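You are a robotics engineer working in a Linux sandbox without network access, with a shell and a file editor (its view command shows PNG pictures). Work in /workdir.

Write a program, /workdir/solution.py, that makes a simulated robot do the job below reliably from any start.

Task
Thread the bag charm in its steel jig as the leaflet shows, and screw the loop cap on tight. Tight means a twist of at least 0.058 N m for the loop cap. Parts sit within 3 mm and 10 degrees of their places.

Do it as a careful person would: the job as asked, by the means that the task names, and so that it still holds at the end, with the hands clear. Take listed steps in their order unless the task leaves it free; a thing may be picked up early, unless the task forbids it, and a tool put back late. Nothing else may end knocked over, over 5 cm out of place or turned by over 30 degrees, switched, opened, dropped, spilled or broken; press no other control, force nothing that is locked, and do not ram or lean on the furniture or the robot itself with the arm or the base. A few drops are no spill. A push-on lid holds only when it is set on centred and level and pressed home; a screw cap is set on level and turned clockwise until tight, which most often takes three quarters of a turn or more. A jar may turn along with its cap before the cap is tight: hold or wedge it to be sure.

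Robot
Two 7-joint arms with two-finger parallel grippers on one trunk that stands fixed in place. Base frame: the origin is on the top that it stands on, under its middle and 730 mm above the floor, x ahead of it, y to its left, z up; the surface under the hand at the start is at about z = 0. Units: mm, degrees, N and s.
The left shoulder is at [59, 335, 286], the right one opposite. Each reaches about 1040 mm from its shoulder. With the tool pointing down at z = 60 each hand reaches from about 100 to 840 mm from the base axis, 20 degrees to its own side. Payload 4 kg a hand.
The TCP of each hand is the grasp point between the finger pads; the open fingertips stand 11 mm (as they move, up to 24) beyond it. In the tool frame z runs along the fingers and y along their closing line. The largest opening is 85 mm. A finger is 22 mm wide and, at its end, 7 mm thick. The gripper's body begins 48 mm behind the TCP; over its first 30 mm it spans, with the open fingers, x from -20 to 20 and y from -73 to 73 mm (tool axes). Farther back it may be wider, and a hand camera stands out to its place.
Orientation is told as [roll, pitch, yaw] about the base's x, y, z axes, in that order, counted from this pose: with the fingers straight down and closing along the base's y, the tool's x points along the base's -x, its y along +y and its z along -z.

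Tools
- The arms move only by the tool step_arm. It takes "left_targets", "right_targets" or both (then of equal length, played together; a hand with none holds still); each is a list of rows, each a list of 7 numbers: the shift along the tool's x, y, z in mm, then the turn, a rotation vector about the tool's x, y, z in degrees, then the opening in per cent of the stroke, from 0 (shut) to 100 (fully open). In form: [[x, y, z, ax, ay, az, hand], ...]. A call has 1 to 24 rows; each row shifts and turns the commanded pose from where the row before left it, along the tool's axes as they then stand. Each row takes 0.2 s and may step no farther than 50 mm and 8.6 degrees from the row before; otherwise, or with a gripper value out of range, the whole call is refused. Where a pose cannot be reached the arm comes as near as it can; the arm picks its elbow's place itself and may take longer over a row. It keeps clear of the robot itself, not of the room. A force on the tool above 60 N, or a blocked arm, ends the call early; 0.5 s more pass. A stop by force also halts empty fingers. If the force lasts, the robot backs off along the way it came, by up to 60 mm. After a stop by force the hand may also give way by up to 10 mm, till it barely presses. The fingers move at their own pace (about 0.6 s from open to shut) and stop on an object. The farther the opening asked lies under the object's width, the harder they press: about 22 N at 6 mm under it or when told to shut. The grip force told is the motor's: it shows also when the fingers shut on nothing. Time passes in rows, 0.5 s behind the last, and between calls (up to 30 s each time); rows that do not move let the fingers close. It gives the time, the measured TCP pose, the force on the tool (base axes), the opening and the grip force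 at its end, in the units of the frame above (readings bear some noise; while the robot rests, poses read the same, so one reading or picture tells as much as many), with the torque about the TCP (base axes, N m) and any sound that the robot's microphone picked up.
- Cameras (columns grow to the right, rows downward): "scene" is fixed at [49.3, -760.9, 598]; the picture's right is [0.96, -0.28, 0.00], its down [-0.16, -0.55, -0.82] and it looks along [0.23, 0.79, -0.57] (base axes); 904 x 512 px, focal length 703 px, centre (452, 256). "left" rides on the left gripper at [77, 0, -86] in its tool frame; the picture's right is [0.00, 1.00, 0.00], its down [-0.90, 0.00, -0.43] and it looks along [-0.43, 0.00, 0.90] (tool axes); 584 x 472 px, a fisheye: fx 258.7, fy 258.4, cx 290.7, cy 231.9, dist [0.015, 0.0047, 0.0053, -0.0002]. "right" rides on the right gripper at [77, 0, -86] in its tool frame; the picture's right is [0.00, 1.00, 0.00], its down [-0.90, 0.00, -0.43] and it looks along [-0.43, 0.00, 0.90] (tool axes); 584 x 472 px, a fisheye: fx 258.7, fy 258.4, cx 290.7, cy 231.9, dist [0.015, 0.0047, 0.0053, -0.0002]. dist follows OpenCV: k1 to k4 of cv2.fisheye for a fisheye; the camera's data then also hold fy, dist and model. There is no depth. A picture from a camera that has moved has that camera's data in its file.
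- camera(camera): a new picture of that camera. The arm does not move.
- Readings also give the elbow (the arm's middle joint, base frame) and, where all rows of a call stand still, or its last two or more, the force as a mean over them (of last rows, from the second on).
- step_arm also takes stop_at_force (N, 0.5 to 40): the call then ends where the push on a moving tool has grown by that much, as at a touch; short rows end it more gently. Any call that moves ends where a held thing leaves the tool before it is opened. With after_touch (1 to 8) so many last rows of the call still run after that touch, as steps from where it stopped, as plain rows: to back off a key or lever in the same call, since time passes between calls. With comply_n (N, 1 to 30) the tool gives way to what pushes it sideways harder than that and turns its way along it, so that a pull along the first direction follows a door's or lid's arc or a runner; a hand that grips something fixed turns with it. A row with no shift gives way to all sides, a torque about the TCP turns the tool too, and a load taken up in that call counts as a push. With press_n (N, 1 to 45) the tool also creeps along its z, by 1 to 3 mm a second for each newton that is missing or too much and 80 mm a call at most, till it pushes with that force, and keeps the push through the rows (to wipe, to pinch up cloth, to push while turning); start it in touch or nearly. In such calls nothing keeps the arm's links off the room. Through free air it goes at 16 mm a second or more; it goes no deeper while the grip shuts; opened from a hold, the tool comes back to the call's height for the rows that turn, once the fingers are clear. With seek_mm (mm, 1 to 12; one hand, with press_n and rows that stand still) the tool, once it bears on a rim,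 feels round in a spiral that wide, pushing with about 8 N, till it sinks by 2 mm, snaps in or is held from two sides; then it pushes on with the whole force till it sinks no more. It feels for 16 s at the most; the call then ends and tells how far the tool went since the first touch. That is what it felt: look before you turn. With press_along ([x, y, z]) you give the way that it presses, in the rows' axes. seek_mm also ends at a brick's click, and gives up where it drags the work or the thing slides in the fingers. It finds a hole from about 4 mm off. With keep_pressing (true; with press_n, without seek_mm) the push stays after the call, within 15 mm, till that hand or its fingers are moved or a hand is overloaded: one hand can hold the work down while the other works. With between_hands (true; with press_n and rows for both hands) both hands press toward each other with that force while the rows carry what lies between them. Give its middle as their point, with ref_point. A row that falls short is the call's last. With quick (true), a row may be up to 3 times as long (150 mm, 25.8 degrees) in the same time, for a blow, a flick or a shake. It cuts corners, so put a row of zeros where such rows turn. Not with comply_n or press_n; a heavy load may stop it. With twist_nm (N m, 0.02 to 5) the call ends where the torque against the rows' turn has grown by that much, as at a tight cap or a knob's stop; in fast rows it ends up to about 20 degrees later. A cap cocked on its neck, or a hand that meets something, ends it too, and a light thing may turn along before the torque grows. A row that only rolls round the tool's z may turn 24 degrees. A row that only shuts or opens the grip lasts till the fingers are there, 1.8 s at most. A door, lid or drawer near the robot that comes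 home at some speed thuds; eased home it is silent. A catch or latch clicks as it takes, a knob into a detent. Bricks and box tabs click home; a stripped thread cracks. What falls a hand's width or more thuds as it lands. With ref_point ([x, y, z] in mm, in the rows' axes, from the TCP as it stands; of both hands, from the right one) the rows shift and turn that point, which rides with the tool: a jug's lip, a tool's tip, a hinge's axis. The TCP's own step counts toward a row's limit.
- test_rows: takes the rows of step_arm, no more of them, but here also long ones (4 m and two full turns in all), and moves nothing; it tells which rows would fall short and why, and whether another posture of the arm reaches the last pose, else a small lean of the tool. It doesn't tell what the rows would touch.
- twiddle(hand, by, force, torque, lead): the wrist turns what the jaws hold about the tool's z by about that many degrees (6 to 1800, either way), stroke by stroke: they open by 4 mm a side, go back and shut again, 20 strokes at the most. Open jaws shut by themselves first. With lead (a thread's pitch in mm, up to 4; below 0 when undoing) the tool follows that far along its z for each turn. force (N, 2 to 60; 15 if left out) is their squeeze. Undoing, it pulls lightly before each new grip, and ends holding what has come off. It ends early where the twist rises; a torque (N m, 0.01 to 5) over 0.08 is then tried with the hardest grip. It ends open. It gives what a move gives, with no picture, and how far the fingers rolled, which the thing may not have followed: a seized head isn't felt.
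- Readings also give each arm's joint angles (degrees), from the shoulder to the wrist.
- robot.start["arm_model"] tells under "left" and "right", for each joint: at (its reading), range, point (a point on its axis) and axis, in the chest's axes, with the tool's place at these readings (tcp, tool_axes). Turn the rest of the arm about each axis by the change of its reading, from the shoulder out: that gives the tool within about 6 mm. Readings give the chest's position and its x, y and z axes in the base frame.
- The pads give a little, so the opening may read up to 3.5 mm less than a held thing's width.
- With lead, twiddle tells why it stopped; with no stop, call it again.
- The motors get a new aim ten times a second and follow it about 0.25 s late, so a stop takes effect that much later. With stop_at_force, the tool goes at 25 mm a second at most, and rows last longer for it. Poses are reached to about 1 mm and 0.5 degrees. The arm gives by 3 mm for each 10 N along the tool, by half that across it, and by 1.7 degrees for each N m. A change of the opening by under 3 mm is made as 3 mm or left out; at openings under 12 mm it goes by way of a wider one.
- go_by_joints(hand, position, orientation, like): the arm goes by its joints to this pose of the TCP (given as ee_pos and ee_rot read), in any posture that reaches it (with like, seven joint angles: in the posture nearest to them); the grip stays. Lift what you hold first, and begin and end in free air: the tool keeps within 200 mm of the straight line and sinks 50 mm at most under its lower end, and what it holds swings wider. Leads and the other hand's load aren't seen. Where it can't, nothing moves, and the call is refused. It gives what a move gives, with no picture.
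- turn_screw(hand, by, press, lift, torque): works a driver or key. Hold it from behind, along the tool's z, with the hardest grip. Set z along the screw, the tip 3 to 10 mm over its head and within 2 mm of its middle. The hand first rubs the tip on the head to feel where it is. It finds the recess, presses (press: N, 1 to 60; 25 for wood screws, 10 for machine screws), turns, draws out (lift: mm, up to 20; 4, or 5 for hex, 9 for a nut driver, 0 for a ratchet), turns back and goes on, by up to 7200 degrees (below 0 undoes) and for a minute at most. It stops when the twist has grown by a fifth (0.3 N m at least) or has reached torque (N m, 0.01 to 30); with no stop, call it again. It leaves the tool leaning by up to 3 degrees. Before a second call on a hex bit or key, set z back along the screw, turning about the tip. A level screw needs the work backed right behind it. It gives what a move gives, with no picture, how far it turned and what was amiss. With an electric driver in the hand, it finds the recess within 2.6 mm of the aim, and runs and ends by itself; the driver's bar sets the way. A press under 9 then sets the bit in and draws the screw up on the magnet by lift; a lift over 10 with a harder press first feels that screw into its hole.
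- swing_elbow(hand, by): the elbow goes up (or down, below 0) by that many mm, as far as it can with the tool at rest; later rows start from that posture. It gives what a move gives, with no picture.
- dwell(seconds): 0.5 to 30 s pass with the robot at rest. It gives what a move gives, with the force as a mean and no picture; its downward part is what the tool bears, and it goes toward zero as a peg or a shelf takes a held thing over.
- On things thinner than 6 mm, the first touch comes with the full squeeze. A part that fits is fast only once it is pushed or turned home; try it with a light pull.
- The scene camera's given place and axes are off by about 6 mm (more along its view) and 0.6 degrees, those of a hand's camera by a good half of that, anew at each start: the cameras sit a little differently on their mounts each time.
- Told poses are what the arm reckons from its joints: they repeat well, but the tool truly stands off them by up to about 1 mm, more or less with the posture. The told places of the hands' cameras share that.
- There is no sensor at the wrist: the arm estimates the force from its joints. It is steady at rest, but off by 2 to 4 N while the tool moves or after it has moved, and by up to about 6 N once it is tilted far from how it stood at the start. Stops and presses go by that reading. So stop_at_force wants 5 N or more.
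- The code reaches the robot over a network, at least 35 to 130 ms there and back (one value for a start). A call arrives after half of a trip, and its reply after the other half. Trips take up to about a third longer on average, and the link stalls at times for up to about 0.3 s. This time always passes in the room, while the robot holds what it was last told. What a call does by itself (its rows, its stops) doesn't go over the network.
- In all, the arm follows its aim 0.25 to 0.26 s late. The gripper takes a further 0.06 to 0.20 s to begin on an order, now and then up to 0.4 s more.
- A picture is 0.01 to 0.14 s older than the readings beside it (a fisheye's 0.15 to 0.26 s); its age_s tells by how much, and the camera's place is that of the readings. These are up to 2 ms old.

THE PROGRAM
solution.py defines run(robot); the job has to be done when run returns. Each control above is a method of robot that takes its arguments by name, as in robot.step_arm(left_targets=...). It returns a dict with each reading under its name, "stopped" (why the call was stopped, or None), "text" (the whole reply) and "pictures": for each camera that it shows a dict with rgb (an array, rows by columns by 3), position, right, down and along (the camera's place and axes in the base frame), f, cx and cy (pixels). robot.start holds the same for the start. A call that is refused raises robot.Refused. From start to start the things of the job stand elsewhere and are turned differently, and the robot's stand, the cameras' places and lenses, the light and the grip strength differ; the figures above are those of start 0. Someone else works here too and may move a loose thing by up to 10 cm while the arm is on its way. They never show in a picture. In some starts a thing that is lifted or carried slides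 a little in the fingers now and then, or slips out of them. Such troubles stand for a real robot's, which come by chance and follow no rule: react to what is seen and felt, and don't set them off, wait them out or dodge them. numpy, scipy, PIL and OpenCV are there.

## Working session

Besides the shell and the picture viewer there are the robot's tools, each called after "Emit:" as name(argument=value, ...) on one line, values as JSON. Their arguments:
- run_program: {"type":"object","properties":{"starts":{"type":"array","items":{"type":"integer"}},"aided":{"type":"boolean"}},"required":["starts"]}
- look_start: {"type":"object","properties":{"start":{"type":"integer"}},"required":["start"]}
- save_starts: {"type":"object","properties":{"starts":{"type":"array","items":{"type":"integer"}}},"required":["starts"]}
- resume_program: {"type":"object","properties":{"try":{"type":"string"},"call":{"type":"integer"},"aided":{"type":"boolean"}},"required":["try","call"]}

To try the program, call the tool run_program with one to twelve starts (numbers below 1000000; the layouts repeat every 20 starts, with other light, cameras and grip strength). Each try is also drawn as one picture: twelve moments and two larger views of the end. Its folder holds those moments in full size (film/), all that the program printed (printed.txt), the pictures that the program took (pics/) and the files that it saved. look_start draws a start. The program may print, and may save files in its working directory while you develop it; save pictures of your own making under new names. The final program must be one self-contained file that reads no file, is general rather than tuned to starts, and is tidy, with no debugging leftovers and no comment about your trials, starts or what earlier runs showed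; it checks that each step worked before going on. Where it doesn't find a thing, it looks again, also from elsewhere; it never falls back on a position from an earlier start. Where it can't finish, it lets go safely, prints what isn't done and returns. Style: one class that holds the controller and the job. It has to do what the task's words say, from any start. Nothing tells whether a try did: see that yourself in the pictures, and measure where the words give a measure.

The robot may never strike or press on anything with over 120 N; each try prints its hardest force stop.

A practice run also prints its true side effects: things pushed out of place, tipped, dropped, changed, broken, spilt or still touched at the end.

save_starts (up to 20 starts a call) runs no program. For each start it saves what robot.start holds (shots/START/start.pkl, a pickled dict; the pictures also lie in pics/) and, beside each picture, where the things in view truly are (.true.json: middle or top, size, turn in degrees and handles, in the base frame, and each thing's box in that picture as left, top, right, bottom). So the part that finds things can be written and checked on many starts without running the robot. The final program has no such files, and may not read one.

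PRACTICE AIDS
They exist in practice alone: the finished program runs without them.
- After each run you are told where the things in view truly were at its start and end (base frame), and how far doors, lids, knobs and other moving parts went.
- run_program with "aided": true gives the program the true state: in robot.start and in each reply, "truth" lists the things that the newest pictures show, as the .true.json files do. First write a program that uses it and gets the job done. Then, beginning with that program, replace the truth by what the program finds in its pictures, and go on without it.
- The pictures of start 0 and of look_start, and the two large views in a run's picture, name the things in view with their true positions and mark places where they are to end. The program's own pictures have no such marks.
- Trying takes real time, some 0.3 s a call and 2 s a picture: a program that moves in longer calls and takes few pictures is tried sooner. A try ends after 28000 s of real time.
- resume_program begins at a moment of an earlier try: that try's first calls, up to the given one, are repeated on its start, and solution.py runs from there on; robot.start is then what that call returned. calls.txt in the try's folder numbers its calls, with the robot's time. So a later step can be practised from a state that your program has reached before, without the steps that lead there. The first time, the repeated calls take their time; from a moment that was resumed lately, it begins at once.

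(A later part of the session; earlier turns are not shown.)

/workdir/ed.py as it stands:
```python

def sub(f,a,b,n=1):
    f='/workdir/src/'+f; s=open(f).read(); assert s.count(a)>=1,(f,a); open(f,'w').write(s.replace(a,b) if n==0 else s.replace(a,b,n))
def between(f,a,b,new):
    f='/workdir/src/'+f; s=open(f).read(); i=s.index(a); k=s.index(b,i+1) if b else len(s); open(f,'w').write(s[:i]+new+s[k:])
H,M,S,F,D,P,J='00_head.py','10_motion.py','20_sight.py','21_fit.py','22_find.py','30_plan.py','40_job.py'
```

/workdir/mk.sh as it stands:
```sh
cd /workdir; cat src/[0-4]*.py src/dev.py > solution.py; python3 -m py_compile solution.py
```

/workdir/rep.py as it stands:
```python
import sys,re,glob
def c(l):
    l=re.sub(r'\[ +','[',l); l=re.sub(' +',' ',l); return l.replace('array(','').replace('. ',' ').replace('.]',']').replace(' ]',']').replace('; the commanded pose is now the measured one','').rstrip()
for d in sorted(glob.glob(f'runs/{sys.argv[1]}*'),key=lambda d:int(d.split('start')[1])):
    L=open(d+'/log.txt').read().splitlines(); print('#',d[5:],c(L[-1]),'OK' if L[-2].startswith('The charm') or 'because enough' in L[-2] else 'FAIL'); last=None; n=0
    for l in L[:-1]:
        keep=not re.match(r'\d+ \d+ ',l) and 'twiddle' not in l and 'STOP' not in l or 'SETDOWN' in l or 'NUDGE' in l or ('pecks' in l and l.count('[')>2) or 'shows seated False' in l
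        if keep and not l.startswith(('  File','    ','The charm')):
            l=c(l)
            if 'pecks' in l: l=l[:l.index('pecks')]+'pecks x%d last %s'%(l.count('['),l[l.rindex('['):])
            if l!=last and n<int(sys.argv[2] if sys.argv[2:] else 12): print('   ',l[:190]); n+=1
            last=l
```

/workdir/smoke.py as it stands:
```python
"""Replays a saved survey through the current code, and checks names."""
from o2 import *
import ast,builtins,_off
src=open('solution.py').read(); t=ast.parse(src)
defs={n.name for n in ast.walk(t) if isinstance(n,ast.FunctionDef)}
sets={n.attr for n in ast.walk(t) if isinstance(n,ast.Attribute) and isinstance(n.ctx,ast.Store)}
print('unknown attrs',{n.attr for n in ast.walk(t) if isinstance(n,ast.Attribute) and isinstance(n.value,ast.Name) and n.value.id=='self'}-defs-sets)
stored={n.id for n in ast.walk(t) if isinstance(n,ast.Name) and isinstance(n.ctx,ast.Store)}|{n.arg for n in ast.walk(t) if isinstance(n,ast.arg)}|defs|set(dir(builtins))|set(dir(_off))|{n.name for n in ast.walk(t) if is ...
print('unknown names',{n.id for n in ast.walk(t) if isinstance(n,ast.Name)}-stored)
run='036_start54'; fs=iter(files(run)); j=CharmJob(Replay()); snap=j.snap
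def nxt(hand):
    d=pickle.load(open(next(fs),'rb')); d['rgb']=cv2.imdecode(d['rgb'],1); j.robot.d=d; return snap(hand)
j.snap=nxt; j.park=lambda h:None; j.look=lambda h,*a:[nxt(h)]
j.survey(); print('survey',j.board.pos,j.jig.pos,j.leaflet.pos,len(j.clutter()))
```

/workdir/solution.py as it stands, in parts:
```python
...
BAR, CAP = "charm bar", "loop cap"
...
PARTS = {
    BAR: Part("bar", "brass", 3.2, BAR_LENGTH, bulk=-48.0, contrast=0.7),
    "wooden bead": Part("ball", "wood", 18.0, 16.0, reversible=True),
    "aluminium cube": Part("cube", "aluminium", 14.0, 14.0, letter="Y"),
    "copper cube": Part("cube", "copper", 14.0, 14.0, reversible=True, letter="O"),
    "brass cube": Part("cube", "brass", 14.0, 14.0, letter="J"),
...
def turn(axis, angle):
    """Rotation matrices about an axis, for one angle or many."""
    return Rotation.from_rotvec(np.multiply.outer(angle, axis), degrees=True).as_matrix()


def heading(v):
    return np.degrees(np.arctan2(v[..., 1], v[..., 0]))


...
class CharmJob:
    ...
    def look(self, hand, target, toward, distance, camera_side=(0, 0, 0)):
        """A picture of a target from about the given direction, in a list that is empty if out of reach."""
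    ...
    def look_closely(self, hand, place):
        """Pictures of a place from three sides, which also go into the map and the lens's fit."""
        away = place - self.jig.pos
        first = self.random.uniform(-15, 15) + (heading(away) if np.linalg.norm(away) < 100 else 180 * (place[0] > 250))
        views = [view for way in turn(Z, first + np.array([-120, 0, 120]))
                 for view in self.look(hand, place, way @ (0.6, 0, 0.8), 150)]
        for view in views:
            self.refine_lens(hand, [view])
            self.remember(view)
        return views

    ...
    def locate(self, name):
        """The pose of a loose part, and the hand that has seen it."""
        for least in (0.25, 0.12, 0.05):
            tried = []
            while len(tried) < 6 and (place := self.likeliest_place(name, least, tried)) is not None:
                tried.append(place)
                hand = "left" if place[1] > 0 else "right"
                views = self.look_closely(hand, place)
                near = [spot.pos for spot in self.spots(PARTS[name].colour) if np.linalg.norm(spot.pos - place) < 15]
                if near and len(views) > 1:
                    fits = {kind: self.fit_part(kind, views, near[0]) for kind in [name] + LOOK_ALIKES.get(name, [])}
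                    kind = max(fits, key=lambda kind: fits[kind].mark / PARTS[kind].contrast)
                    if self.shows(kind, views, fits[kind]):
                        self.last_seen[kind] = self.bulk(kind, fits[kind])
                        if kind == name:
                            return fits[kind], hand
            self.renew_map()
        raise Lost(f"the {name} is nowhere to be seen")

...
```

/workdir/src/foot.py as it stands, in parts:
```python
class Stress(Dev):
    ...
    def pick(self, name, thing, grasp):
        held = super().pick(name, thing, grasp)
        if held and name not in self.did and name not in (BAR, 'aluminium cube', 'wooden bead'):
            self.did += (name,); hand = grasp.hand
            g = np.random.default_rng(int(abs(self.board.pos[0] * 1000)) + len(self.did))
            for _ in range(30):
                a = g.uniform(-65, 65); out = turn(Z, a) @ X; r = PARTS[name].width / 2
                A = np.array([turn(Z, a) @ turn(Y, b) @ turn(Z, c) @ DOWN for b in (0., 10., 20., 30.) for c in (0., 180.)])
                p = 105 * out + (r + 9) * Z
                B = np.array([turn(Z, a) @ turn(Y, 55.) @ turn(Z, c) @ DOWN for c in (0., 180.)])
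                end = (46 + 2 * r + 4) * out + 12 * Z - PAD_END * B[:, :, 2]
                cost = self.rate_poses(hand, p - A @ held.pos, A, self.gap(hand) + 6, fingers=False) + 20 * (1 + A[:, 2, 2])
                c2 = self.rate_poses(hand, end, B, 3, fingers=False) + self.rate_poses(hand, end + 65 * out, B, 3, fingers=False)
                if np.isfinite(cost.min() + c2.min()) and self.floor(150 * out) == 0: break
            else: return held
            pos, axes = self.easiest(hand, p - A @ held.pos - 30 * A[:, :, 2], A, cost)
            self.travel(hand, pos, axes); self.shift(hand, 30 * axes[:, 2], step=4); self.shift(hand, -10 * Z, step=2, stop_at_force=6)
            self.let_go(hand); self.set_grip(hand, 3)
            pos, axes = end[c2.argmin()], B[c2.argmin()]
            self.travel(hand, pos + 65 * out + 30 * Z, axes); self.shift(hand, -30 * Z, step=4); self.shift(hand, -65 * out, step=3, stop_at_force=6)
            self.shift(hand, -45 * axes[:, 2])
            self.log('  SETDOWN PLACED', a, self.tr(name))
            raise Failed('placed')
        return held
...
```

Emit:
run_program(starts=[53,57,56,66], aided=true)

```text
start 53: the program ran to its end; ended at 1881 s after 694 calls; force stops 0; side effects: none; picture: runs/045_start53/film.png
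truly, at the start (base frame, mm): charm bar middle [378.0, 66.0, 72.0], turned -90.0 degrees; wooden bead middle [362.0, 178.0, 8.0], turned -64.0 degrees; aluminium cube middle [281.0, 149.0, 7.0], turned 35.0 degrees; copper cube middle [170.0, -158.0, 7.0], turned 2.0 degrees; brass cube middle [348.0, -145.0, 16.0], turned 74.0 degrees; pink bead middle [424.0, -242.0, 9.0], turned -68.0 degrees; teal bead middle [344.0, 43.0, 17.0], turned -158.0 degrees; loop cap middle [199.0, 106.0, 16.0], turned -139.0 degrees; leaflet middle [580.0, -74.0, 133.0], turned -90.0 degrees; white bead middle [306.0, -214.0, 14.0], turned -90.0 degrees; beading jig middle [286.0, -59.0, 23.0], turned -90.0 degrees; purple bead middle [244.0, -154.0, 17.0], turned -90.0 degrees; black work board middle [306.0, -59.0, 12.0], turned -90.0 degrees
truly, at the end (base frame, mm): charm bar middle [286.0, -59.0, 84.0], turned -90.0 degrees; wooden bead middle [286.0, -59.0, 65.0], turned -71.0 degrees; aluminium cube middle [286.0, -59.0, 80.0], turned -90.0 degrees; copper cube middle [287.0, -58.0, 94.0], turned -90.0 degrees; brass cube middle [53.0, 9.0, 7.0], turned 96.0 degrees; pink bead middle [424.0, -242.0, 9.0], turned -67.0 degrees; teal bead middle [344.0, 43.0, 17.0], turned -158.0 degrees; loop cap middle [199.0, 106.0, 16.0], turned -139.0 degrees

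start 57: the program ran to its end; ended at 1436 s after 556 calls; force stops 0; side effects: none; picture: runs/045_start57/film.png
truly, at the start (base frame, mm): charm bar middle [378.0, 166.0, 72.0], turned -90.0 degrees; wooden bead middle [158.0, -184.0, 8.0], turned -137.0 degrees; aluminium cube middle [103.0, 146.0, 7.0], turned -85.0 degrees; copper cube middle [351.0, -56.0, 16.0], turned 99.0 degrees; brass cube middle [326.0, -235.0, 7.0], turned 159.0 degrees; pink bead middle [214.0, 28.0, 14.0], turned -141.0 degrees; teal bead middle [107.0, 107.0, 8.0], turned 88.0 degrees; loop cap middle [172.0, 125.0, 7.0], turned 174.0 degrees; leaflet middle [566.0, 27.0, 133.0], turned -91.0 degrees; white bead middle [306.0, -114.0, 14.0], turned -90.0 degrees; purple bead middle [244.0, -54.0, 17.0], turned -90.0 degrees; beading jig middle [286.0, 41.0, 23.0], turned -90.0 degrees; black work board middle [306.0, 41.0, 12.0], turned -90.0 degrees; blue cloth middle [401.0, -418.0, 16.0], its own corners [[448.0, -519.0, 5.0], [396.0, -422.0, 1.0], [310.0, -308.0, 1.0], [468.0, -438.0, 1.0]], 26% lying open
truly, at the end (base frame, mm): charm bar middle [288.0, 41.0, 84.0], turned -90.0 degrees; wooden bead middle [287.0, 41.0, 65.0], turned 145.0 degrees; aluminium cube middle [288.0, 41.0, 80.0], turned 180.0 degrees; copper cube middle [289.0, 41.0, 94.0], turned -90.0 degrees; brass cube middle [49.0, 26.0, 7.0], turned -151.0 degrees; pink bead middle [214.0, 28.0, 14.0], turned -141.0 degrees; teal bead middle [107.0, 107.0, 8.0], turned 88.0 degrees; loop cap middle [172.0, 125.0, 7.0], turned 174.0 degrees

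start 56: the program ran to its end; ended at 2143 s after 834 calls; force stops 0; side effects: none; picture: runs/045_start56/film.png
truly, at the start (base frame, mm): charm bar middle [328.0, 116.0, 72.0], turned -90.0 degrees; wooden bead middle [225.0, -275.0, 8.0], turned -145.0 degrees; aluminium cube middle [215.0, 244.0, 7.0], turned -165.0 degrees; copper cube middle [356.0, 165.0, 16.0], turned -39.0 degrees; brass cube middle [293.0, -145.0, 16.0], turned 2.0 degrees; pink bead middle [126.0, 207.0, 5.0], turned -73.0 degrees; teal bead middle [291.0, -242.0, 8.0], turned 32.0 degrees; loop cap middle [177.0, -213.0, 7.0], turned -149.0 degrees; leaflet middle [513.0, -39.0, 133.0], turned -90.0 degrees; white bead middle [256.0, -164.0, 14.0], turned -90.0 degrees; purple bead middle [194.0, -104.0, 17.0], turned -90.0 degrees; beading jig middle [236.0, -9.0, 23.0], turned -90.0 degrees; black work board middle [256.0, -9.0, 12.0], turned -90.0 degrees; blue cloth middle [351.0, -468.0, 16.0], its own corners [[398.0, -569.0, 5.0], [346.0, -472.0, 1.0], [260.0, -358.0, 1.0], [418.0, -488.0, 1.0]], 26% lying open
truly, at the end (base frame, mm): charm bar middle [238.0, -9.0, 84.0], turned -90.0 degrees; wooden bead middle [237.0, -9.0, 65.0], turned -130.0 degrees; aluminium cube middle [238.0, -10.0, 80.0], turned 0.0 degrees; copper cube middle [239.0, -9.0, 94.0], turned -89.0 degrees; brass cube middle [239.0, -9.0, 108.0], turned 4.0 degrees; pink bead middle [240.0, -9.0, 120.0], turned -88.0 degrees; teal bead middle [240.0, -10.0, 132.0], turned 137.0 degrees; loop cap middle [241.0, -9.0, 156.0], turned -32.0 degrees

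start 66: the program ran to its end; ended at 1860 s after 720 calls; force stops 0; side effects: none; picture: runs/045_start66/film.png
truly, at the start (base frame, mm): charm bar middle [328.0, 166.0, 72.0], turned -90.0 degrees; wooden bead middle [329.0, 34.0, 17.0], turned -129.0 degrees; aluminium cube middle [67.0, -112.0, 7.0], turned -9.0 degrees; copper cube middle [220.0, 305.0, 7.0], turned -71.0 degrees; brass cube middle [78.0, 85.0, 7.0], turned -148.0 degrees; pink bead middle [347.0, 237.0, 10.0], turned -159.0 degrees; teal bead middle [276.0, -59.0, 17.0], turned -151.0 degrees; loop cap middle [324.0, -139.0, 16.0], turned 31.0 degrees; leaflet middle [509.0, 88.0, 133.0], turned -86.0 degrees; white bead middle [256.0, -114.0, 14.0], turned -90.0 degrees; purple bead middle [194.0, -54.0, 17.0], turned -90.0 degrees; beading jig middle [236.0, 41.0, 23.0], turned -90.0 degrees; black work board middle [256.0, 41.0, 12.0], turned -90.0 degrees; blue cloth middle [351.0, -418.0, 16.0], its own corners [[398.0, -519.0, 5.0], [346.0, -422.0, 1.0], [260.0, -308.0, 1.0], [418.0, -438.0, 1.0]], 26% lying open
truly, at the end (base frame, mm): charm bar middle [236.0, 41.0, 84.0], turned 90.0 degrees; wooden bead middle [236.0, 41.0, 65.0], turned -163.0 degrees; aluminium cube middle [236.0, 41.0, 80.0], turned 0.0 degrees; copper cube middle [236.0, 41.0, 94.0], turned 90.0 degrees; brass cube middle [51.0, 16.0, 7.0], turned -163.0 degrees; pink bead middle [347.0, 237.0, 10.0], turned -158.0 degrees; teal bead middle [276.0, -59.0, 17.0], turned -151.0 degrees; loop cap middle [315.0, -69.0, 16.0], turned 28.0 degrees
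```

```bash
cd /workdir && python3 rep.py 045 20 | cut -c1-150; for s in 53 57 66; do echo == $s; awk '/brass cube: placed/{f=1} f' runs/045_start$s/log.txt | grep -v "fit pink" | head -14 | cut -c1-170; done
```

```text
# 045_start53 694 1881 END cpu 94 FAIL
    119 283 SETDOWN ([264., 190., 7]), 'T yaw -90 tilt 90') [0.1 -0 -1]
    187 440 SETDOWN PLACED 50.39739693620366 ([36., 43., 7]), 'T yaw -39 tilt 0')
    copper cube: placed
    306 716 SETDOWN PLACED 8.825414076861179 ([55., 8., 7]), 'T yaw 99 tilt 0')
    brass cube: placed
    465 1165 NUDGE [55.6 8.4 7] ([51., -18., 7]), 'T yaw 70 tilt 0')
    562 1480 NUDGE [50.9 -17.9 7] ([53., 9., 7]), 'T yaw 96 tilt 0')
    Stopped, because the brass cube is nowhere to be seen Not done: placing the brass cube, placing the pink bead, placing the teal bead, placing the 
# 045_start56 831 2143 END cpu 96 OK
    163 392 SETDOWN PLACED -44.89082004874059 ([38., -40., 7]), 'T yaw 45 tilt 0')
    copper cube: placed
    219 557 NUDGE [38.4 -40.5 7] ([57., -19., 7]), 'T yaw 65 tilt 0')
    284 719 SETDOWN ([71., -157., 7]), 'T yaw 61 tilt 0') [-0.1 0.1 -1]
    copper cube: it has shifted in the fingers
    393 1021 SETDOWN PLACED 42.84588735291916 ([41., 38., 7]), 'T yaw 43 tilt 0')
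    brass cube: placed
    446 1164 NUDGE [41.2 38.4 7] ([60., 17., 7]), 'T yaw 26 tilt 0')
    542 1411 SETDOWN PLACED 43.208395371702224 ([46., 43., 5]), 'T yaw -2 tilt 0')
    pink bead: placed
    640 1653 SETDOWN PLACED 20.459871403987094 ([57., 21., 8]), 'T yaw -174 tilt 0')
    teal bead: placed
     REFUSED 731 stand 63 column 31 79 other 83 left [85 41 2 113 100 11 58] [87 37 0 98 1 49 -21]
     REFUSED 731 stand 63 column 50 79 other 131 left [85 41 2 113 100 11 58] [86 39 1 106 50 30 18]
    745 1924 SETDOWN PLACED -56.629929425625946 ([44., -74., 6]), 'T yaw 53 tilt 112')
    loop cap: placed
     REFUSED 800 stand 60 column 92 79 other 45 left [64 43 -5 76 -32 105 141] [22 37 0 117 -46 77 -21]
    Stopped, because enough Not done: tightening the cap.
# 045_start57 555 1436 END cpu 71 FAIL
    166 397 SETDOWN PLACED 54.54855836208321 ([32., 45., 7]), 'T yaw 145 tilt 0')
    copper cube: placed
    216 537 NUDGE [32.2 44.6 7] ([52., 24., 7]), 'T yaw 125 tilt 0')
    241 597 NUDGE [52.9 24.4 7] ([59., -3., 7]), 'T yaw 97 tilt 0')
     REFUSED 316 stand 9 column 189 79 other 186 left [55 38 -6 123 -40 39 150] [81 18 0 116 41 49 -109]
    374 927 SETDOWN PLACED 29.039799849939328 ([49., 26., 7]), 'T yaw -151 tilt 0')
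    brass cube: placed
    Stopped, because the brass cube is nowhere to be seen Not done: placing the brass cube, placing the pink bead, placing the teal bead, placing the 
# 045_start66 719 1860 END cpu 91 FAIL
    55 143 shows seated False [236.3 40.8 84.5] m 0.31 tilt 6 yaw -0 err [-28.7 0.8 52.5] T yaw -89 tilt 110
    59 158 shows seated False [237.3 38.5 84.5] m 0.15 tilt 2 yaw -0 err [-27.7 -1.5 52.5] T yaw -89 tilt 110
    63 166 shows seated False [236.3 42.8 84.6] m 0.25 tilt 5 yaw -0 err [-28.7 2.8 52.6] T yaw -89 tilt 110
    charm bar: it is not in its place
    170 478 NUDGE [272 43.7 24.9] ([262., 39., 33]), 'T yaw -54 tilt 111')
    207 576 SETDOWN ([253., -216., 5]), 'T yaw -65 tilt 93') [0.1 0.1 -1]
    282 719 pecks x7 last [0.8 -0.1 -10.6]
    401 986 SETDOWN PLACED 33.50951802091724 ([48., 29., 7]), 'T yaw -57 tilt 0')
    copper cube: placed
     REFUSED 480 stand 12 column 79 84 other 93 right [69 46 -5 98 -17 60 153] [89 27 0 101 37 57 -111]
    530 1308 SETDOWN PLACED 45.335886459875226 ([38., 41., 7]), 'T yaw -134 tilt 0')
    brass cube: placed
    583 1458 NUDGE [38 40.9 7] ([51., 16., 7]), 'T yaw -163 tilt 0')
    Stopped, because the brass cube is nowhere to be seen Not done: placing the brass cube, placing the pink bead, placing the teal bead, placing the 
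== 53
brass cube: placed
345 831   fit brass cube [338, 341, 345] [204.  100.2  15. ] m 0.98 tilt 166 yaw 138 err [149.   92.2   8. ] T yaw 99 tilt 0
345 831   fit loop cap [338, 341, 345] [203.6 101.3  16. ] m 1.77 tilt 90 yaw 40 err [ 0.8 -0.1  0. ] T yaw -139 tilt 90
345 831   shows locate True 
357 850   fit brass cube [349, 353, 357] [55.2  8.2  7. ] m 1.39 tilt 0 yaw -168 err [0.2 0.2 0. ] T yaw 99 tilt 0
357 850   fit loop cap [349, 353, 357] [56.5  8.7  7. ] m 1.55 tilt 0 yaw 124 err [-142.5  -97.3   -9. ] T yaw -139 tilt 90
357 850   shows locate True 
394 966   fit brass cube [387, 390, 394] [205.9 103.4  19.1] m 1.01 tilt 65 yaw -163 err [150.9  95.4  12.1] T yaw 99 tilt 0
394 966   fit loop cap [387, 390, 394] [204.  101.4  16. ] m 1.72 tilt 90 yaw -139 err [ 1.  -0.1  0. ] T yaw -139 tilt 90
394 966   shows locate True 
405 984   fit brass cube [397, 401, 405] [55.3  8.3  7. ] m 1.39 tilt 0 yaw -168 err [0.3 0.3 0. ] T yaw 99 tilt 0
405 984   fit loop cap [397, 401, 405] [56.4  8.6  7. ] m 1.53 tilt 0 yaw 92 err [-142.6  -97.4   -9. ] T yaw -139 tilt 90
405 984   shows locate True 
442 1104   fit brass cube [436, 439, 442] [205.6 104.7  16. ] m 0.95 tilt 180 yaw 160 err [150.6  96.7   9. ] T yaw 99 tilt 0
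== 57
brass cube: placed
415 1045   fit brass cube [407, 411, 415] [49.4 26.   7. ] m 1.15 tilt 0 yaw 27 err [ 0.4 -0.   0. ] T yaw -151 tilt 0
415 1045   fit loop cap [407, 411, 415] [50.2 27.4  7. ] m 1.21 tilt 1 yaw 155 err [-121.8  -97.6    0. ] T yaw 174 tilt 90
415 1045   shows locate True 
425 1064   fit brass cube [419, 422, 425] [172.9 130.1   6. ] m 0.95 tilt 107 yaw -109 err [123.9 104.1  -1. ] T yaw -151 tilt 0
425 1064   fit loop cap [419, 422, 425] [173.1 130.4   7. ] m 1.86 tilt 90 yaw -6 err [ 0.5 -0.5 -0. ] T yaw 174 tilt 90
425 1064   shows locate True 
459 1168   fit brass cube [455, 459] [52.1 25.7  9.7] m 1.26 tilt 0 yaw -147 err [ 3.1 -0.3  2.7] T yaw -151 tilt 0
459 1168   fit loop cap [455, 459] [49.2 24.7  6. ] m 1.52 tilt 24 yaw -80 err [-122.8 -100.3   -1. ] T yaw 174 tilt 90
459 1168   shows locate True 
469 1187   fit brass cube [462, 465, 469] [175.1 130.2   9.7] m 0.92 tilt 139 yaw -160 err [126.1 104.2   2.7] T yaw -151 tilt 0
469 1187   fit loop cap [462, 465, 469] [173.2 130.8   7. ] m 1.85 tilt 90 yaw 176 err [ 0.8 -0.2 -0. ] T yaw 174 tilt 90
469 1187   shows locate True 
504 1292   fit brass cube [500, 504] [49. 26.  7.] m 1.22 tilt 0 yaw -60 err [-0.  0.  0.] T yaw -151 tilt 0
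== 66
brass cube: placed
570 1425   fit brass cube [563, 567, 570] [38.  40.9  7. ] m 1.24 tilt 0 yaw 45 err [-0.  -0.1  0. ] T yaw -134 tilt 0
570 1425   fit loop cap [563, 567, 570] [38.  41.3  7. ] m 1.00 tilt 1 yaw -116 err [-277.   110.3   -9. ] T yaw 28 tilt 90
570 1425   shows locate True 
570 1425   plan inf 0.2s
571 1432   plan 234.2 right seat [-4.2  0.  24.2] z [-0.6 -0.6 -0.6] gap 30.0 0.2s
583 1458   NUDGE [38.  40.9  7. ] (array([51., 16.,  7.]), 'T yaw -163 tilt 0')
617 1561   fit brass cube [613, 617] [51.3 16.4  7. ] m 1.08 tilt 1 yaw 12 err [0.3 0.4 0. ] T yaw -163 tilt 0
617 1561   fit loop cap [613, 617] [53.3 14.6  6.9] m 1.12 tilt 15 yaw -105 err [-261.7   83.6   -9.1] T yaw 28 tilt 90
617 1561   shows locate True 
630 1592   fit brass cube [622, 626, 630] [312.9 -65.   16. ] m 1.16 tilt 90 yaw -151 err [261.9 -81.    9. ] T yaw -163 tilt 0
630 1592   fit loop cap [622, 626, 630] [312.6 -64.2  16. ] m 2.12 tilt 89 yaw 28 err [ 0.4 -0.5  0.1] T yaw 28 tilt 90
630 1592   shows locate True 
667 1696   fit brass cube [660, 664, 667] [51.3 16.6  7. ] m 1.06 tilt 0 yaw 100 err [0.3 0.6 0. ] T yaw -163 tilt 0
```

```bash
cd /workdir && head -50 runs/045_start66/log.txt | cut -c1-200; grep -B12 -A3 "has shifted" runs/045_start56/log.txt | cut -c1-200
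```

```text
31 103 survey board [256.   41.1   0. ] jig [236.2  40.8   0. ] 1.30 [array([255.3,  40.7]), array([256.7,  41.4])]
31 103 == charm bar
39 118   bar tip [1.2 0.5] m 1.09 jig [236.2  40.8] -0.2 1.30 [328. 166.  72.] T yaw -90 tilt 0
   STOP 49 go_by_joints stopped (left hand): the held thing left the tool; the commanded pose is now the measured one
49 131   pecks
55 143   shows seated False [236.3  40.8  84.5] m 0.31 tilt 6 yaw -0 err [-28.7   0.8  52.5] T yaw -89 tilt 110
59 158   shows seated False [237.3  38.5  84.5] m 0.15 tilt 2 yaw -0 err [-27.7  -1.5  52.5] T yaw -89 tilt 110
63 166   shows seated False [236.3  42.8  84.6] m 0.25 tilt 5 yaw -0 err [-28.7   2.8  52.6] T yaw -89 tilt 110
charm bar: it is not in its place
111 304   fit charm bar [104, 107, 111] [303.1 -83.1  59. ] m 0.74 tilt 25 yaw 10 err [  38.1 -123.1   27. ] T yaw -89 tilt 110
111 304   fit brass cube [104, 107, 111] [312.3 -64.1  15. ] m 1.16 tilt 15 yaw 22 err [ 234.3 -149.1    8. ] T yaw -148 tilt 0
111 304   fit loop cap [104, 107, 111] [312.8 -64.1  16. ] m 2.14 tilt 90 yaw -153 err [ 0.5 -0.4  0. ] T yaw 28 tilt 90
111 304   shows locate True 
123 340   fit charm bar [115, 119, 123] [74.6 77.5 52.5] m 0.62 tilt 11 yaw 155 err [-190.4   37.5   20.5] T yaw -89 tilt 110
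123 340   fit brass cube [115, 119, 123] [78.1 85.   7. ] m 2.01 tilt 0 yaw 30 err [0.1 0.  0. ] T yaw -148 tilt 0
123 340   fit loop cap [115, 119, 123] [75.9 85.2  7. ] m 1.35 tilt 1 yaw 162 err [-239.1  154.2   -9. ] T yaw 28 tilt 90
123 340   shows locate True 
159 450   fit charm bar [152, 156, 159] [272.   43.7  24.9] m 1.32 tilt 103 yaw 92 err [ 7.   3.7 -7.1] T yaw -89 tilt 110
159 450   fit brass cube [152, 156, 159] [236.1  43.3  29.3] m 0.71 tilt 134 yaw 53 err [158.1 -41.7  22.3] T yaw -148 tilt 0
159 450   fit loop cap [152, 156, 159] [230.2  47.5  32.3] m 1.13 tilt 60 yaw -90 err [-80.8 113.2  19.3] T yaw 28 tilt 90
159 450   shows locate True 
159 450   plan inf 0.6s
160 456   plan inf 0.8s
170 478   NUDGE [272.   43.7  24.9] (array([262.,  39.,  33.]), 'T yaw -54 tilt 111')
189 527   fit charm bar [183, 186, 189] [262.2  38.3  24.7] m 1.35 tilt 102 yaw -58 err [ 0.2  1.3 -8.3] T yaw -74 tilt 111
189 527   fit brass cube [183, 186, 189] [220.1  30.3  26. ] m 0.59 tilt 180 yaw 24 err [142.1 -54.7  19. ] T yaw -148 tilt 0
189 527   fit loop cap [183, 186, 189] [224.   32.4  30.1] m 0.94 tilt 58 yaw 78 err [-86.3  99.5  17.3] T yaw 28 tilt 90
189 527   shows locate True 
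189 527   plan 23.8 left seat [ 7.   0.  19.8] z [-0.  0. -1.] gap 19.2 0.6s
190 533   plan 23.4 left seat [-7.   0.  19.8] z [ 0.  0. -1.] gap 19.2 1.0s
194 541   hover [261.2  36.5  24.7] m 1.33 tilt 102 yaw -57 err [-0.8 -0.5 -8.3] T yaw -74 tilt 111
207 576   SETDOWN (array([ 253., -216.,    5.]), 'T yaw -65 tilt 93') [ 0.1  0.1 -1. ]
226 631   fit charm bar [220, 223, 226] [ 252.7 -216.1    6.3] m 1.27 tilt 92 yaw 110 err [-0.3 -0.1  1.3] T yaw -65 tilt 93
226 631   fit brass cube [220, 223, 226] [ 202.  -240.5    7. ] m 0.65 tilt 0 yaw -148 err [ 124.  -325.5    0. ] T yaw -148 tilt 0
226 631   fit loop cap [220, 223, 226] [ 204.7 -244.7    7. ] m 0.85 tilt 88 yaw 94 err [-104.4 -174.5   -8.7] T yaw 28 tilt 90
226 631   shows locate True 
226 631   plan 6.8 right seat [ 7.6  0.  20.6] z [-0.6 -0.3 -0.7] gap 19.2 0.2s
227 638   plan 6.3 right seat [ 7.6  0.  20.6] z [-0.6 -0.3 -0.7] gap 19.2 0.3s
231 645   hover [ 252.7 -216.6    6.3] m 1.28 tilt 92 yaw 109 err [-0.3 -0.6  1.3] T yaw -65 tilt 93
243 666   held [ 7.8 -0.  19.9] -> [ 7.6 -0.  19.8] turn [ 0.  -1.7 -0. ] m 1.04 true [ 7.9  0.6 20.7] T yaw 87 tilt 1
256 681   held [ 7.2 -0.  20. ] -> [ 7.2 -0.  20. ] turn [-0.  -0.3 -0. ] m 1.23 true [ 8.3  0.2 21.3] T yaw 88 tilt 1
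277 709   held [ 7.3 -0.  19.9] -> [ 6.8 -0.  19.4] turn [ 0.   0.4 -0. ] m 1.19 true [ 6.   0.  23.4] T yaw 88 tilt 0
282 719   pecks [-0.7 -0.4  0.4] [-0.8 -0.2 -0.2] [-0.  -0.1 -0. ] [0.2 0.4 0.1] [-0.4 -1.3 -0.1] [-0.1  0.3  3. ] [  0.8  -0.1 -10.6]
290 732   shows seated True [235.7  39.9  84.5] m 0.79 tilt 0 yaw -0 err [-0.3 -1.1  0.5] T yaw 90 tilt 0
290 732 == wooden bead
302 763   fit wooden bead [294, 298, 302] [329.7  34.2  17. ] m 2.35 tilt 180 yaw -119 err [0.7 0.2 0. ] T yaw -129 tilt 0
302 763   shows locate True 
302 763   plan 0.1 left seat [ 0.   0.  17.5] z [-0. -0. -1.] gap 34.0 1.5s
306 775   hover [329.4  34.3  17. ] m 2.25 tilt 180 yaw -119 err [0.4 0.3 0. ] T yaw -129 tilt 0
318 790   bar tip [ 0.4 -0.8] m 1.32 jig [236.2  41.3] 0.1 1.61 [236.  41.  84.] T yaw 90 tilt 0
205 523   plan inf 0.2s
207 530   plan 242.9 left seat [-4.2  0.  24.2] z [-0.6  0.6 -0.6] gap 30.0 0.2s
219 557   NUDGE [ 38.4 -40.5   7. ] (array([ 57., -19.,   7.]), 'T yaw 65 tilt 0')
258 675   fit copper cube [251, 254, 258] [ 57.2 -19.2   7. ] m 1.86 tilt 180 yaw 63 err [ 0.2 -0.2  0. ] T yaw 65 tilt 0
258 675   shows locate True 
258 675   plan 241.5 right seat [ 5.7  0.  25.7] z [-0.6  0.3 -0.7] gap 30.0 0.2s
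259 680   plan 10.3 left seat [-8.1  0.  21.1] z [-0.7  0.4 -0.6] gap 30.0 0.2s
264 693   hover [ 57.2 -19.7   7. ] m 1.91 tilt 180 yaw 64 err [ 0.2 -0.7  0. ] T yaw 65 tilt 0
276 706   bar tip [ 0.5 -0.4] m 1.29 jig [235.7  -9.1] -0.1 1.76 [236.  -9.  84.] T yaw -90 tilt 0
276 706   held [-8.4  0.  21.1] -> [-6.8  0.  22.4] turn [-0.  17.7  0. ] m 2.59 true [-8.   0.2 21.7] T yaw 91 tilt 0
276 706   pecks
284 719   SETDOWN (array([  71., -157.,    7.]), 'T yaw 61 tilt 0') [-0.1  0.1 -1. ]
copper cube: it has shifted in the fingers
326 857   fit copper cube [318, 322, 326] [  71.4 -156.4    7. ] m 1.97 tilt 0 yaw 150 err [0.4 0.6 0. ] T yaw 61 tilt 0
326 857   shows locate True 
326 857   plan 4.0 right seat [ 5.7  0.  20.7] z [-0.3 -0.4 -0.9] gap 30.0 0.1s
```

```bash
cd /workdir && cat > e.py <<'E'
from ed import *
sub(D,'''        """Pictures of a place from three sides, which also go into the map and the lens's fit."""
        away = place - self.jig.pos
        first = self.random.uniform(-15, 15) + (heading(away) if np.linalg.norm(away) < 100 else 180 * (place[0] > 250))
        views = [view for way in turn(Z, first + np.array([-120, 0, 120]))
                 for view in self.look(hand, place, way @ (0.6, 0, 0.8), 150)]
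''','''        """Pictures of a place from three sides, past the jig and the robot's stand; they also go into the map and
        the lens's fit."""
        away, spread, slant = place - self.jig.pos, 120, (0.6, 0, 0.8)
        first = heading(away) if np.linalg.norm(away) < 100 else 180 * (place[0] > 250)
        if np.linalg.norm(place) < 90:
            first, spread, slant = heading(place), 50, (0.75, 0, 0.65)
        views = [view for way in turn(Z, first + self.random.uniform(-15, 15) + spread * np.arange(-1, 2))
                 for view in self.look(hand, place, way @ slant, 150)]
''')
sub(D,'''        """The pose of a loose part, and the hand that has seen it."""
        for least in (0.25, 0.12, 0.05):
''','''        """The pose of a loose part, and the hand that has seen it. Each round of the search asks less."""
        for least, favour in ((0.25, 0), (0.12, 0.1), (0.05, 0.25)):
''')
sub(D,'''fits[kind].mark / PARTS[kind].contrast)''','''fits[kind].mark / PARTS[kind].contrast + favour * (kind == name))''')
sub('foot.py',"name not in (BAR, 'aluminium cube', 'wooden bead'):","name not in (BAR, 'copper cube', 'wooden bead') and (name != 'aluminium cube' or self.board.pos[0] < 280):")
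E
python3 e.py; bash mk.sh; cat src/foot.py >> solution.py; python3 smoke.py; awk 'length>120{print FILENAME": "FNR}' src/[0-5]*.py
```

```text
unknown attrs {'KEEP'}
unknown names {'Stress', 'time', 'pickle', 'Spy', 'contextlib', 'traceback'}
survey [205.8   41.87   0.  ] [185.87  41.98   0.  ] [365.11  91.05   0.  ] 10
```

```bash
cd /workdir && ls runs | tail -4 && grep -n "favour\|spread, slant" solution.py | cut -c1-160 && tail -3 solution.py && python3 smoke.py
```

```text
045_start53
045_start56
045_start57
045_start66
876:        away, spread, slant = place - self.jig.pos, 120, (0.6, 0, 0.8)
879:            first, spread, slant = heading(place), 50, (0.75, 0, 0.65)
906:        for least, favour in ((0.25, 0), (0.12, 0.1), (0.05, 0.25)):
915:                    kind = max(fits, key=lambda kind: fits[kind].mark / PARTS[kind].contrast + favour * (kind == name))
        return held
    def tighten_cap(self, hand): raise Lost('enough')
Dev = Stress
unknown attrs {'KEEP'}
unknown names {'traceback', 'Spy', 'Stress', 'time', 'pickle', 'contextlib'}
survey [205.8   41.87   0.  ] [185.87  41.98   0.  ] [365.11  91.05   0.  ] 10
```

Emit:
run_program(starts=[53,57,56,66], aided=true)

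```text
start 53: the program ran to its end; ended at 1796 s after 720 calls; force stops 0; side effects: none; picture: runs/046_start53/film.png
truly, at the start (base frame, mm): charm bar middle [378.0, 66.0, 72.0], turned -90.0 degrees; wooden bead middle [362.0, 178.0, 8.0], turned -64.0 degrees; aluminium cube middle [281.0, 149.0, 7.0], turned 35.0 degrees; copper cube middle [170.0, -158.0, 7.0], turned 2.0 degrees; brass cube middle [348.0, -145.0, 16.0], turned 74.0 degrees; pink bead middle [424.0, -242.0, 9.0], turned -68.0 degrees; teal bead middle [344.0, 43.0, 17.0], turned -158.0 degrees; loop cap middle [199.0, 106.0, 16.0], turned -139.0 degrees; leaflet middle [580.0, -74.0, 133.0], turned -90.0 degrees; white bead middle [306.0, -214.0, 14.0], turned -90.0 degrees; beading jig middle [286.0, -59.0, 23.0], turned -90.0 degrees; purple bead middle [244.0, -154.0, 17.0], turned -90.0 degrees; black work board middle [306.0, -59.0, 12.0], turned -90.0 degrees
truly, at the end (base frame, mm): charm bar middle [285.0, -58.0, 84.0], turned -90.0 degrees; wooden bead middle [286.0, -59.0, 65.0], turned -37.0 degrees; aluminium cube middle [285.0, -58.0, 80.0], turned -90.0 degrees; copper cube middle [285.0, -58.0, 94.0], turned 0.0 degrees; pink bead middle [285.0, -58.0, 120.0], turned 12.0 degrees; teal bead middle [284.0, -58.0, 132.0], turned -34.0 degrees; loop cap middle [284.0, -58.0, 156.0], turned -38.0 degrees

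start 57: the program ran to its end; ended at 1848 s after 737 calls; force stops 0; side effects: none; picture: runs/046_start57/film.png
truly, at the start (base frame, mm): charm bar middle [378.0, 166.0, 72.0], turned -90.0 degrees; wooden bead middle [158.0, -184.0, 8.0], turned -137.0 degrees; aluminium cube middle [103.0, 146.0, 7.0], turned -85.0 degrees; copper cube middle [351.0, -56.0, 16.0], turned 99.0 degrees; brass cube middle [326.0, -235.0, 7.0], turned 159.0 degrees; pink bead middle [214.0, 28.0, 14.0], turned -141.0 degrees; teal bead middle [107.0, 107.0, 8.0], turned 88.0 degrees; loop cap middle [172.0, 125.0, 7.0], turned 174.0 degrees; leaflet middle [566.0, 27.0, 133.0], turned -91.0 degrees; white bead middle [306.0, -114.0, 14.0], turned -90.0 degrees; purple bead middle [244.0, -54.0, 17.0], turned -90.0 degrees; beading jig middle [286.0, 41.0, 23.0], turned -90.0 degrees; black work board middle [306.0, 41.0, 12.0], turned -90.0 degrees; blue cloth middle [401.0, -418.0, 16.0], its own corners [[448.0, -519.0, 5.0], [396.0, -422.0, 1.0], [310.0, -308.0, 1.0], [468.0, -438.0, 1.0]], 26% lying open
truly, at the end (base frame, mm): charm bar middle [287.0, 41.0, 84.0], turned -90.0 degrees; wooden bead middle [287.0, 41.0, 65.0], turned -26.0 degrees; aluminium cube middle [286.0, 41.0, 80.0], turned 180.0 degrees; copper cube middle [286.0, 41.0, 94.0], turned 90.0 degrees; brass cube middle [287.0, 41.0, 108.0], turned 0.0 degrees; pink bead middle [287.0, 41.0, 120.0], turned 88.0 degrees; teal bead middle [287.0, 41.0, 132.0], turned 5.0 degrees; loop cap middle [287.0, 41.0, 156.0], turned -20.0 degrees

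start 56: the program ran to its end; ended at 3169 s after 1180 calls; force stops 0; side effects: none; picture: runs/046_start56/film.png
truly, at the start (base frame, mm): charm bar middle [328.0, 116.0, 72.0], turned -90.0 degrees; wooden bead middle [225.0, -275.0, 8.0], turned -145.0 degrees; aluminium cube middle [215.0, 244.0, 7.0], turned -165.0 degrees; copper cube middle [356.0, 165.0, 16.0], turned -39.0 degrees; brass cube middle [293.0, -145.0, 16.0], turned 2.0 degrees; pink bead middle [126.0, 207.0, 5.0], turned -73.0 degrees; teal bead middle [291.0, -242.0, 8.0], turned 32.0 degrees; loop cap middle [177.0, -213.0, 7.0], turned -149.0 degrees; leaflet middle [513.0, -39.0, 133.0], turned -90.0 degrees; white bead middle [256.0, -164.0, 14.0], turned -90.0 degrees; purple bead middle [194.0, -104.0, 17.0], turned -90.0 degrees; beading jig middle [236.0, -9.0, 23.0], turned -90.0 degrees; black work board middle [256.0, -9.0, 12.0], turned -90.0 degrees; blue cloth middle [351.0, -468.0, 16.0], its own corners [[398.0, -569.0, 5.0], [346.0, -472.0, 1.0], [260.0, -358.0, 1.0], [418.0, -488.0, 1.0]], 26% lying open
truly, at the end (base frame, mm): charm bar middle [234.0, -9.0, 84.0], turned -90.0 degrees; wooden bead middle [235.0, -8.0, 65.0], turned -22.0 degrees; aluminium cube middle [235.0, -9.0, 80.0], turned -89.0 degrees; copper cube middle [234.0, -8.0, 94.0], turned 91.0 degrees; brass cube middle [233.0, -9.0, 108.0], turned -180.0 degrees; pink bead middle [233.0, -8.0, 120.0], turned -67.0 degrees; teal bead middle [233.0, -9.0, 132.0], turned -39.0 degrees; loop cap middle [232.0, -9.0, 156.0], turned 151.0 degrees

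start 66: the program ran to its end; ended at 2397 s after 939 calls; force stops 0; side effects: none; picture: runs/046_start66/film.png
truly, at the start (base frame, mm): charm bar middle [328.0, 166.0, 72.0], turned -90.0 degrees; wooden bead middle [329.0, 34.0, 17.0], turned -129.0 degrees; aluminium cube middle [67.0, -112.0, 7.0], turned -9.0 degrees; copper cube middle [220.0, 305.0, 7.0], turned -71.0 degrees; brass cube middle [78.0, 85.0, 7.0], turned -148.0 degrees; pink bead middle [347.0, 237.0, 10.0], turned -159.0 degrees; teal bead middle [276.0, -59.0, 17.0], turned -151.0 degrees; loop cap middle [324.0, -139.0, 16.0], turned 31.0 degrees; leaflet middle [509.0, 88.0, 133.0], turned -86.0 degrees; white bead middle [256.0, -114.0, 14.0], turned -90.0 degrees; purple bead middle [194.0, -54.0, 17.0], turned -90.0 degrees; beading jig middle [236.0, 41.0, 23.0], turned -90.0 degrees; black work board middle [256.0, 41.0, 12.0], turned -90.0 degrees; blue cloth middle [351.0, -418.0, 16.0], its own corners [[398.0, -519.0, 5.0], [346.0, -422.0, 1.0], [260.0, -308.0, 1.0], [418.0, -438.0, 1.0]], 26% lying open
truly, at the end (base frame, mm): charm bar middle [238.0, 41.0, 84.0], turned -90.0 degrees; wooden bead middle [238.0, 41.0, 65.0], turned -169.0 degrees; aluminium cube middle [238.0, 42.0, 80.0], turned 88.0 degrees; copper cube middle [238.0, 41.0, 94.0], turned -90.0 degrees; brass cube middle [240.0, 41.0, 108.0], turned -90.0 degrees; pink bead middle [239.0, 42.0, 120.0], turned -97.0 degrees; teal bead middle [240.0, 42.0, 132.0], turned 53.0 degrees; loop cap middle [241.0, 41.0, 156.0], turned -179.0 degrees
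```

```bash
cd /workdir && python3 rep.py 046 30 | grep -v REFUSED | cut -c1-130; cp -r src src_046; cat src/[0-5]*.py > solution.py; python3 smoke.py; cat fin.py
```

```text
# 046_start53 718 1796 END cpu 114 OK
    119 281 SETDOWN ([266., 191., 7]), 'T yaw -89 tilt 90') [-0.1 0 -1]
    234 538 SETDOWN PLACED 54.21800578571441 ([30., 47., 7]), 'T yaw -34 tilt 0')
    brass cube: placed
    282 687 NUDGE [30.3 47.5 7] ([55., 25., 7]), 'T yaw -47 tilt 0')
    307 742 NUDGE [56.8 25.2 7] ([76., 5., 7]), 'T yaw -60 tilt 0')
    388 944 SETDOWN PLACED 47.396074783027046 ([43., 47., 5]), 'T yaw -20 tilt 180')
    pink bead: placed
    483 1194 SETDOWN PLACED -56.818839482772766 ([32., -50., 8]), 'T yaw 114 tilt 0')
    teal bead: placed
    604 1500 SETDOWN PLACED 17.012951694175356 ([69., 23., 6]), 'T yaw -73 tilt 112')
    loop cap: placed
    667 1684 SETDOWN ([378., -71., 15]), 'T yaw 24 tilt 113') [-0.1 0.1 -1]
    Stopped, because enough Not done: tightening the cap.
# 046_start56 1175 3168 END cpu 199 OK
    126 319 SETDOWN PLACED 37.682670312883204 ([44., 34., 7]), 'T yaw 128 tilt 0')
    aluminium cube: placed
    299 742 SETDOWN PLACED 27.418063978277658 ([51., 23., 7]), 'T yaw 27 tilt 0')
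    brass cube: placed
    351 894 NUDGE [50.9 23.7 7] ([55., -4., 7]), 'T yaw -2 tilt 0')
    brass cube: there is no room for the fingers
    637 1800 NUDGE [55.3 -3.4 7] ([51., 22., 7]), 'T yaw 23 tilt 0')
    719 2022 NUDGE [82.7 34.4 7] ([53., 53., 7]), 'T yaw 44 tilt 0')
    790 2214 SETDOWN PLACED 25.710362637303945 ([58., 28., 5]), 'T yaw -5 tilt 0')
    pink bead: placed
    888 2447 SETDOWN PLACED 33.359102269583985 ([51., 34., 8]), 'T yaw 23 tilt 0')
    teal bead: placed
    990 2697 SETDOWN PLACED -41.03610200211995 ([76., -64., 6]), 'T yaw 39 tilt 113')
    loop cap: placed
     HEARD 1055 thud
    1060 2891 shows seated False [229.3 -3.3 149.6] m 0.95 tilt 0 yaw 139 err [-99.7 109.7 134.6] T yaw -145 tilt 113
    1063 2895 shows seated False [232.3 -1 149.1] m 0.51 tilt 0 yaw -59 err [-96.7 112 134.1] T yaw -145 tilt 113
    1066 2901 shows seated False [230.4 -12.7 148.9] m 0.72 tilt 0 yaw -141 err [-98.6 100.3 133.9] T yaw -145 tilt 113
    loop cap: it is not in its place
    1123 3063 SETDOWN ([338., -255., 7]), 'T yaw -22 tilt 90') [0.1 0.1 -1]
    Stopped, because enough Not done: tightening the cap.
# 046_start57 734 1848 END cpu 103 OK
    213 495 SETDOWN PLACED 33.034801927369244 ([49., 26., 7]), 'T yaw -156 tilt 0')
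    brass cube: placed
    267 656 NUDGE [48.8 26.6 7] ([53., 0., 7]), 'T yaw 179 tilt 0')
    394 979 SETDOWN PLACED -12.731884581199985 ([62., -14., 5]), 'T yaw -141 tilt 0')
    pink bead: placed
    495 1253 SETDOWN PLACED -15.827572646036032 ([58., -17., 8]), 'T yaw 138 tilt 0')
    teal bead: placed
    595 1517 SETDOWN PLACED 46.56302974352414 ([36., 44., 6]), 'T yaw 137 tilt 112')
    loop cap: placed
    649 1672 NUDGE [39.4 49.1 8.1] ([45., 41., 7]), 'T yaw 130 tilt 90')
    682 1740 SETDOWN ([377., 80., 16]), 'T yaw 30 tilt 90') [-0.1 0.1 -1]
    Stopped, because enough Not done: tightening the cap.
# 046_start66 938 2397 END cpu 137 OK
    132 331 SETDOWN PLACED -43.71689229009597 ([40., -38., 7]), 'T yaw 136 tilt 0')
    aluminium cube: placed
    184 493 NUDGE [39.5 -38.2 7] ([57., -17., 7]), 'T yaw 156 tilt 0')
    332 826 SETDOWN PLACED 38.29359696297 ([43., 34., 7]), 'T yaw -142 tilt 0')
    brass cube: placed
    399 1015 NUDGE [43.6 34.1 7] ([94., -4., 7]), 'T yaw -144 tilt 0')
    499 1266 SETDOWN PLACED 54.06058968356095 ([37., 51., 5]), 'T yaw 179 tilt 0')
    pink bead: placed
    596 1506 SETDOWN PLACED 35.09628321521346 ([49., 34., 8]), 'T yaw -110 tilt 0')
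    teal bead: placed
    651 1664 NUDGE [49.6 33.8 7.5] ([69., 13., 8]), 'T yaw -113 tilt 0')
    teal bead: it is not to be seen where it lay
    800 2066 SETDOWN PLACED -51.66762729150847 ([43., -49., 6]), 'T yaw 24 tilt 112')
    loop cap: placed
    858 2235 NUDGE [41.7 -42.9 8.3] ([55., -39., 7]), 'T yaw 23 tilt 90')
    Stopped, because enough Not done: tightening the cap.
unknown attrs set()
unknown names set()
survey [205.8   41.87   0.  ] [185.87  41.98   0.  ] [365.11  91.05   0.  ] 10
import sys,glob,pickle,numpy as np,re
for d in sorted(glob.glob(f'runs/{sys.argv[1]}*'),key=lambda d:int(d.split('start')[1])):
    L=open(d+'/log.txt').read().splitlines(); i=[k for k,l in enumerate(L) if '== tighten' in l]
    if not i: continue
    L=L[i[0]:]; out=[]
    for l in L:
        if 'cap yaw' in l: out.append('y%s/%s'%(l.split()[4],(int(re.search(r'T yaw (-?\d+)',l)[1])%180)))
        elif 'fingers rolled' in l: out.append('tw')
        elif 'feel' in l and float(l.replace(']','').split()[-1])>150: w=l.split(']')[1].split(); out.append('%s|%s'%(w[0],w[1]))
        elif ' tight' in l and 'T yaw' in l: out.append('T%d'%(int(re.search(r'T yaw (-?\d+)',l)[1])%180))
        elif l.startswith('loop cap'): out.append('!'+l[10:30])
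    print(d[14:],*out)
```

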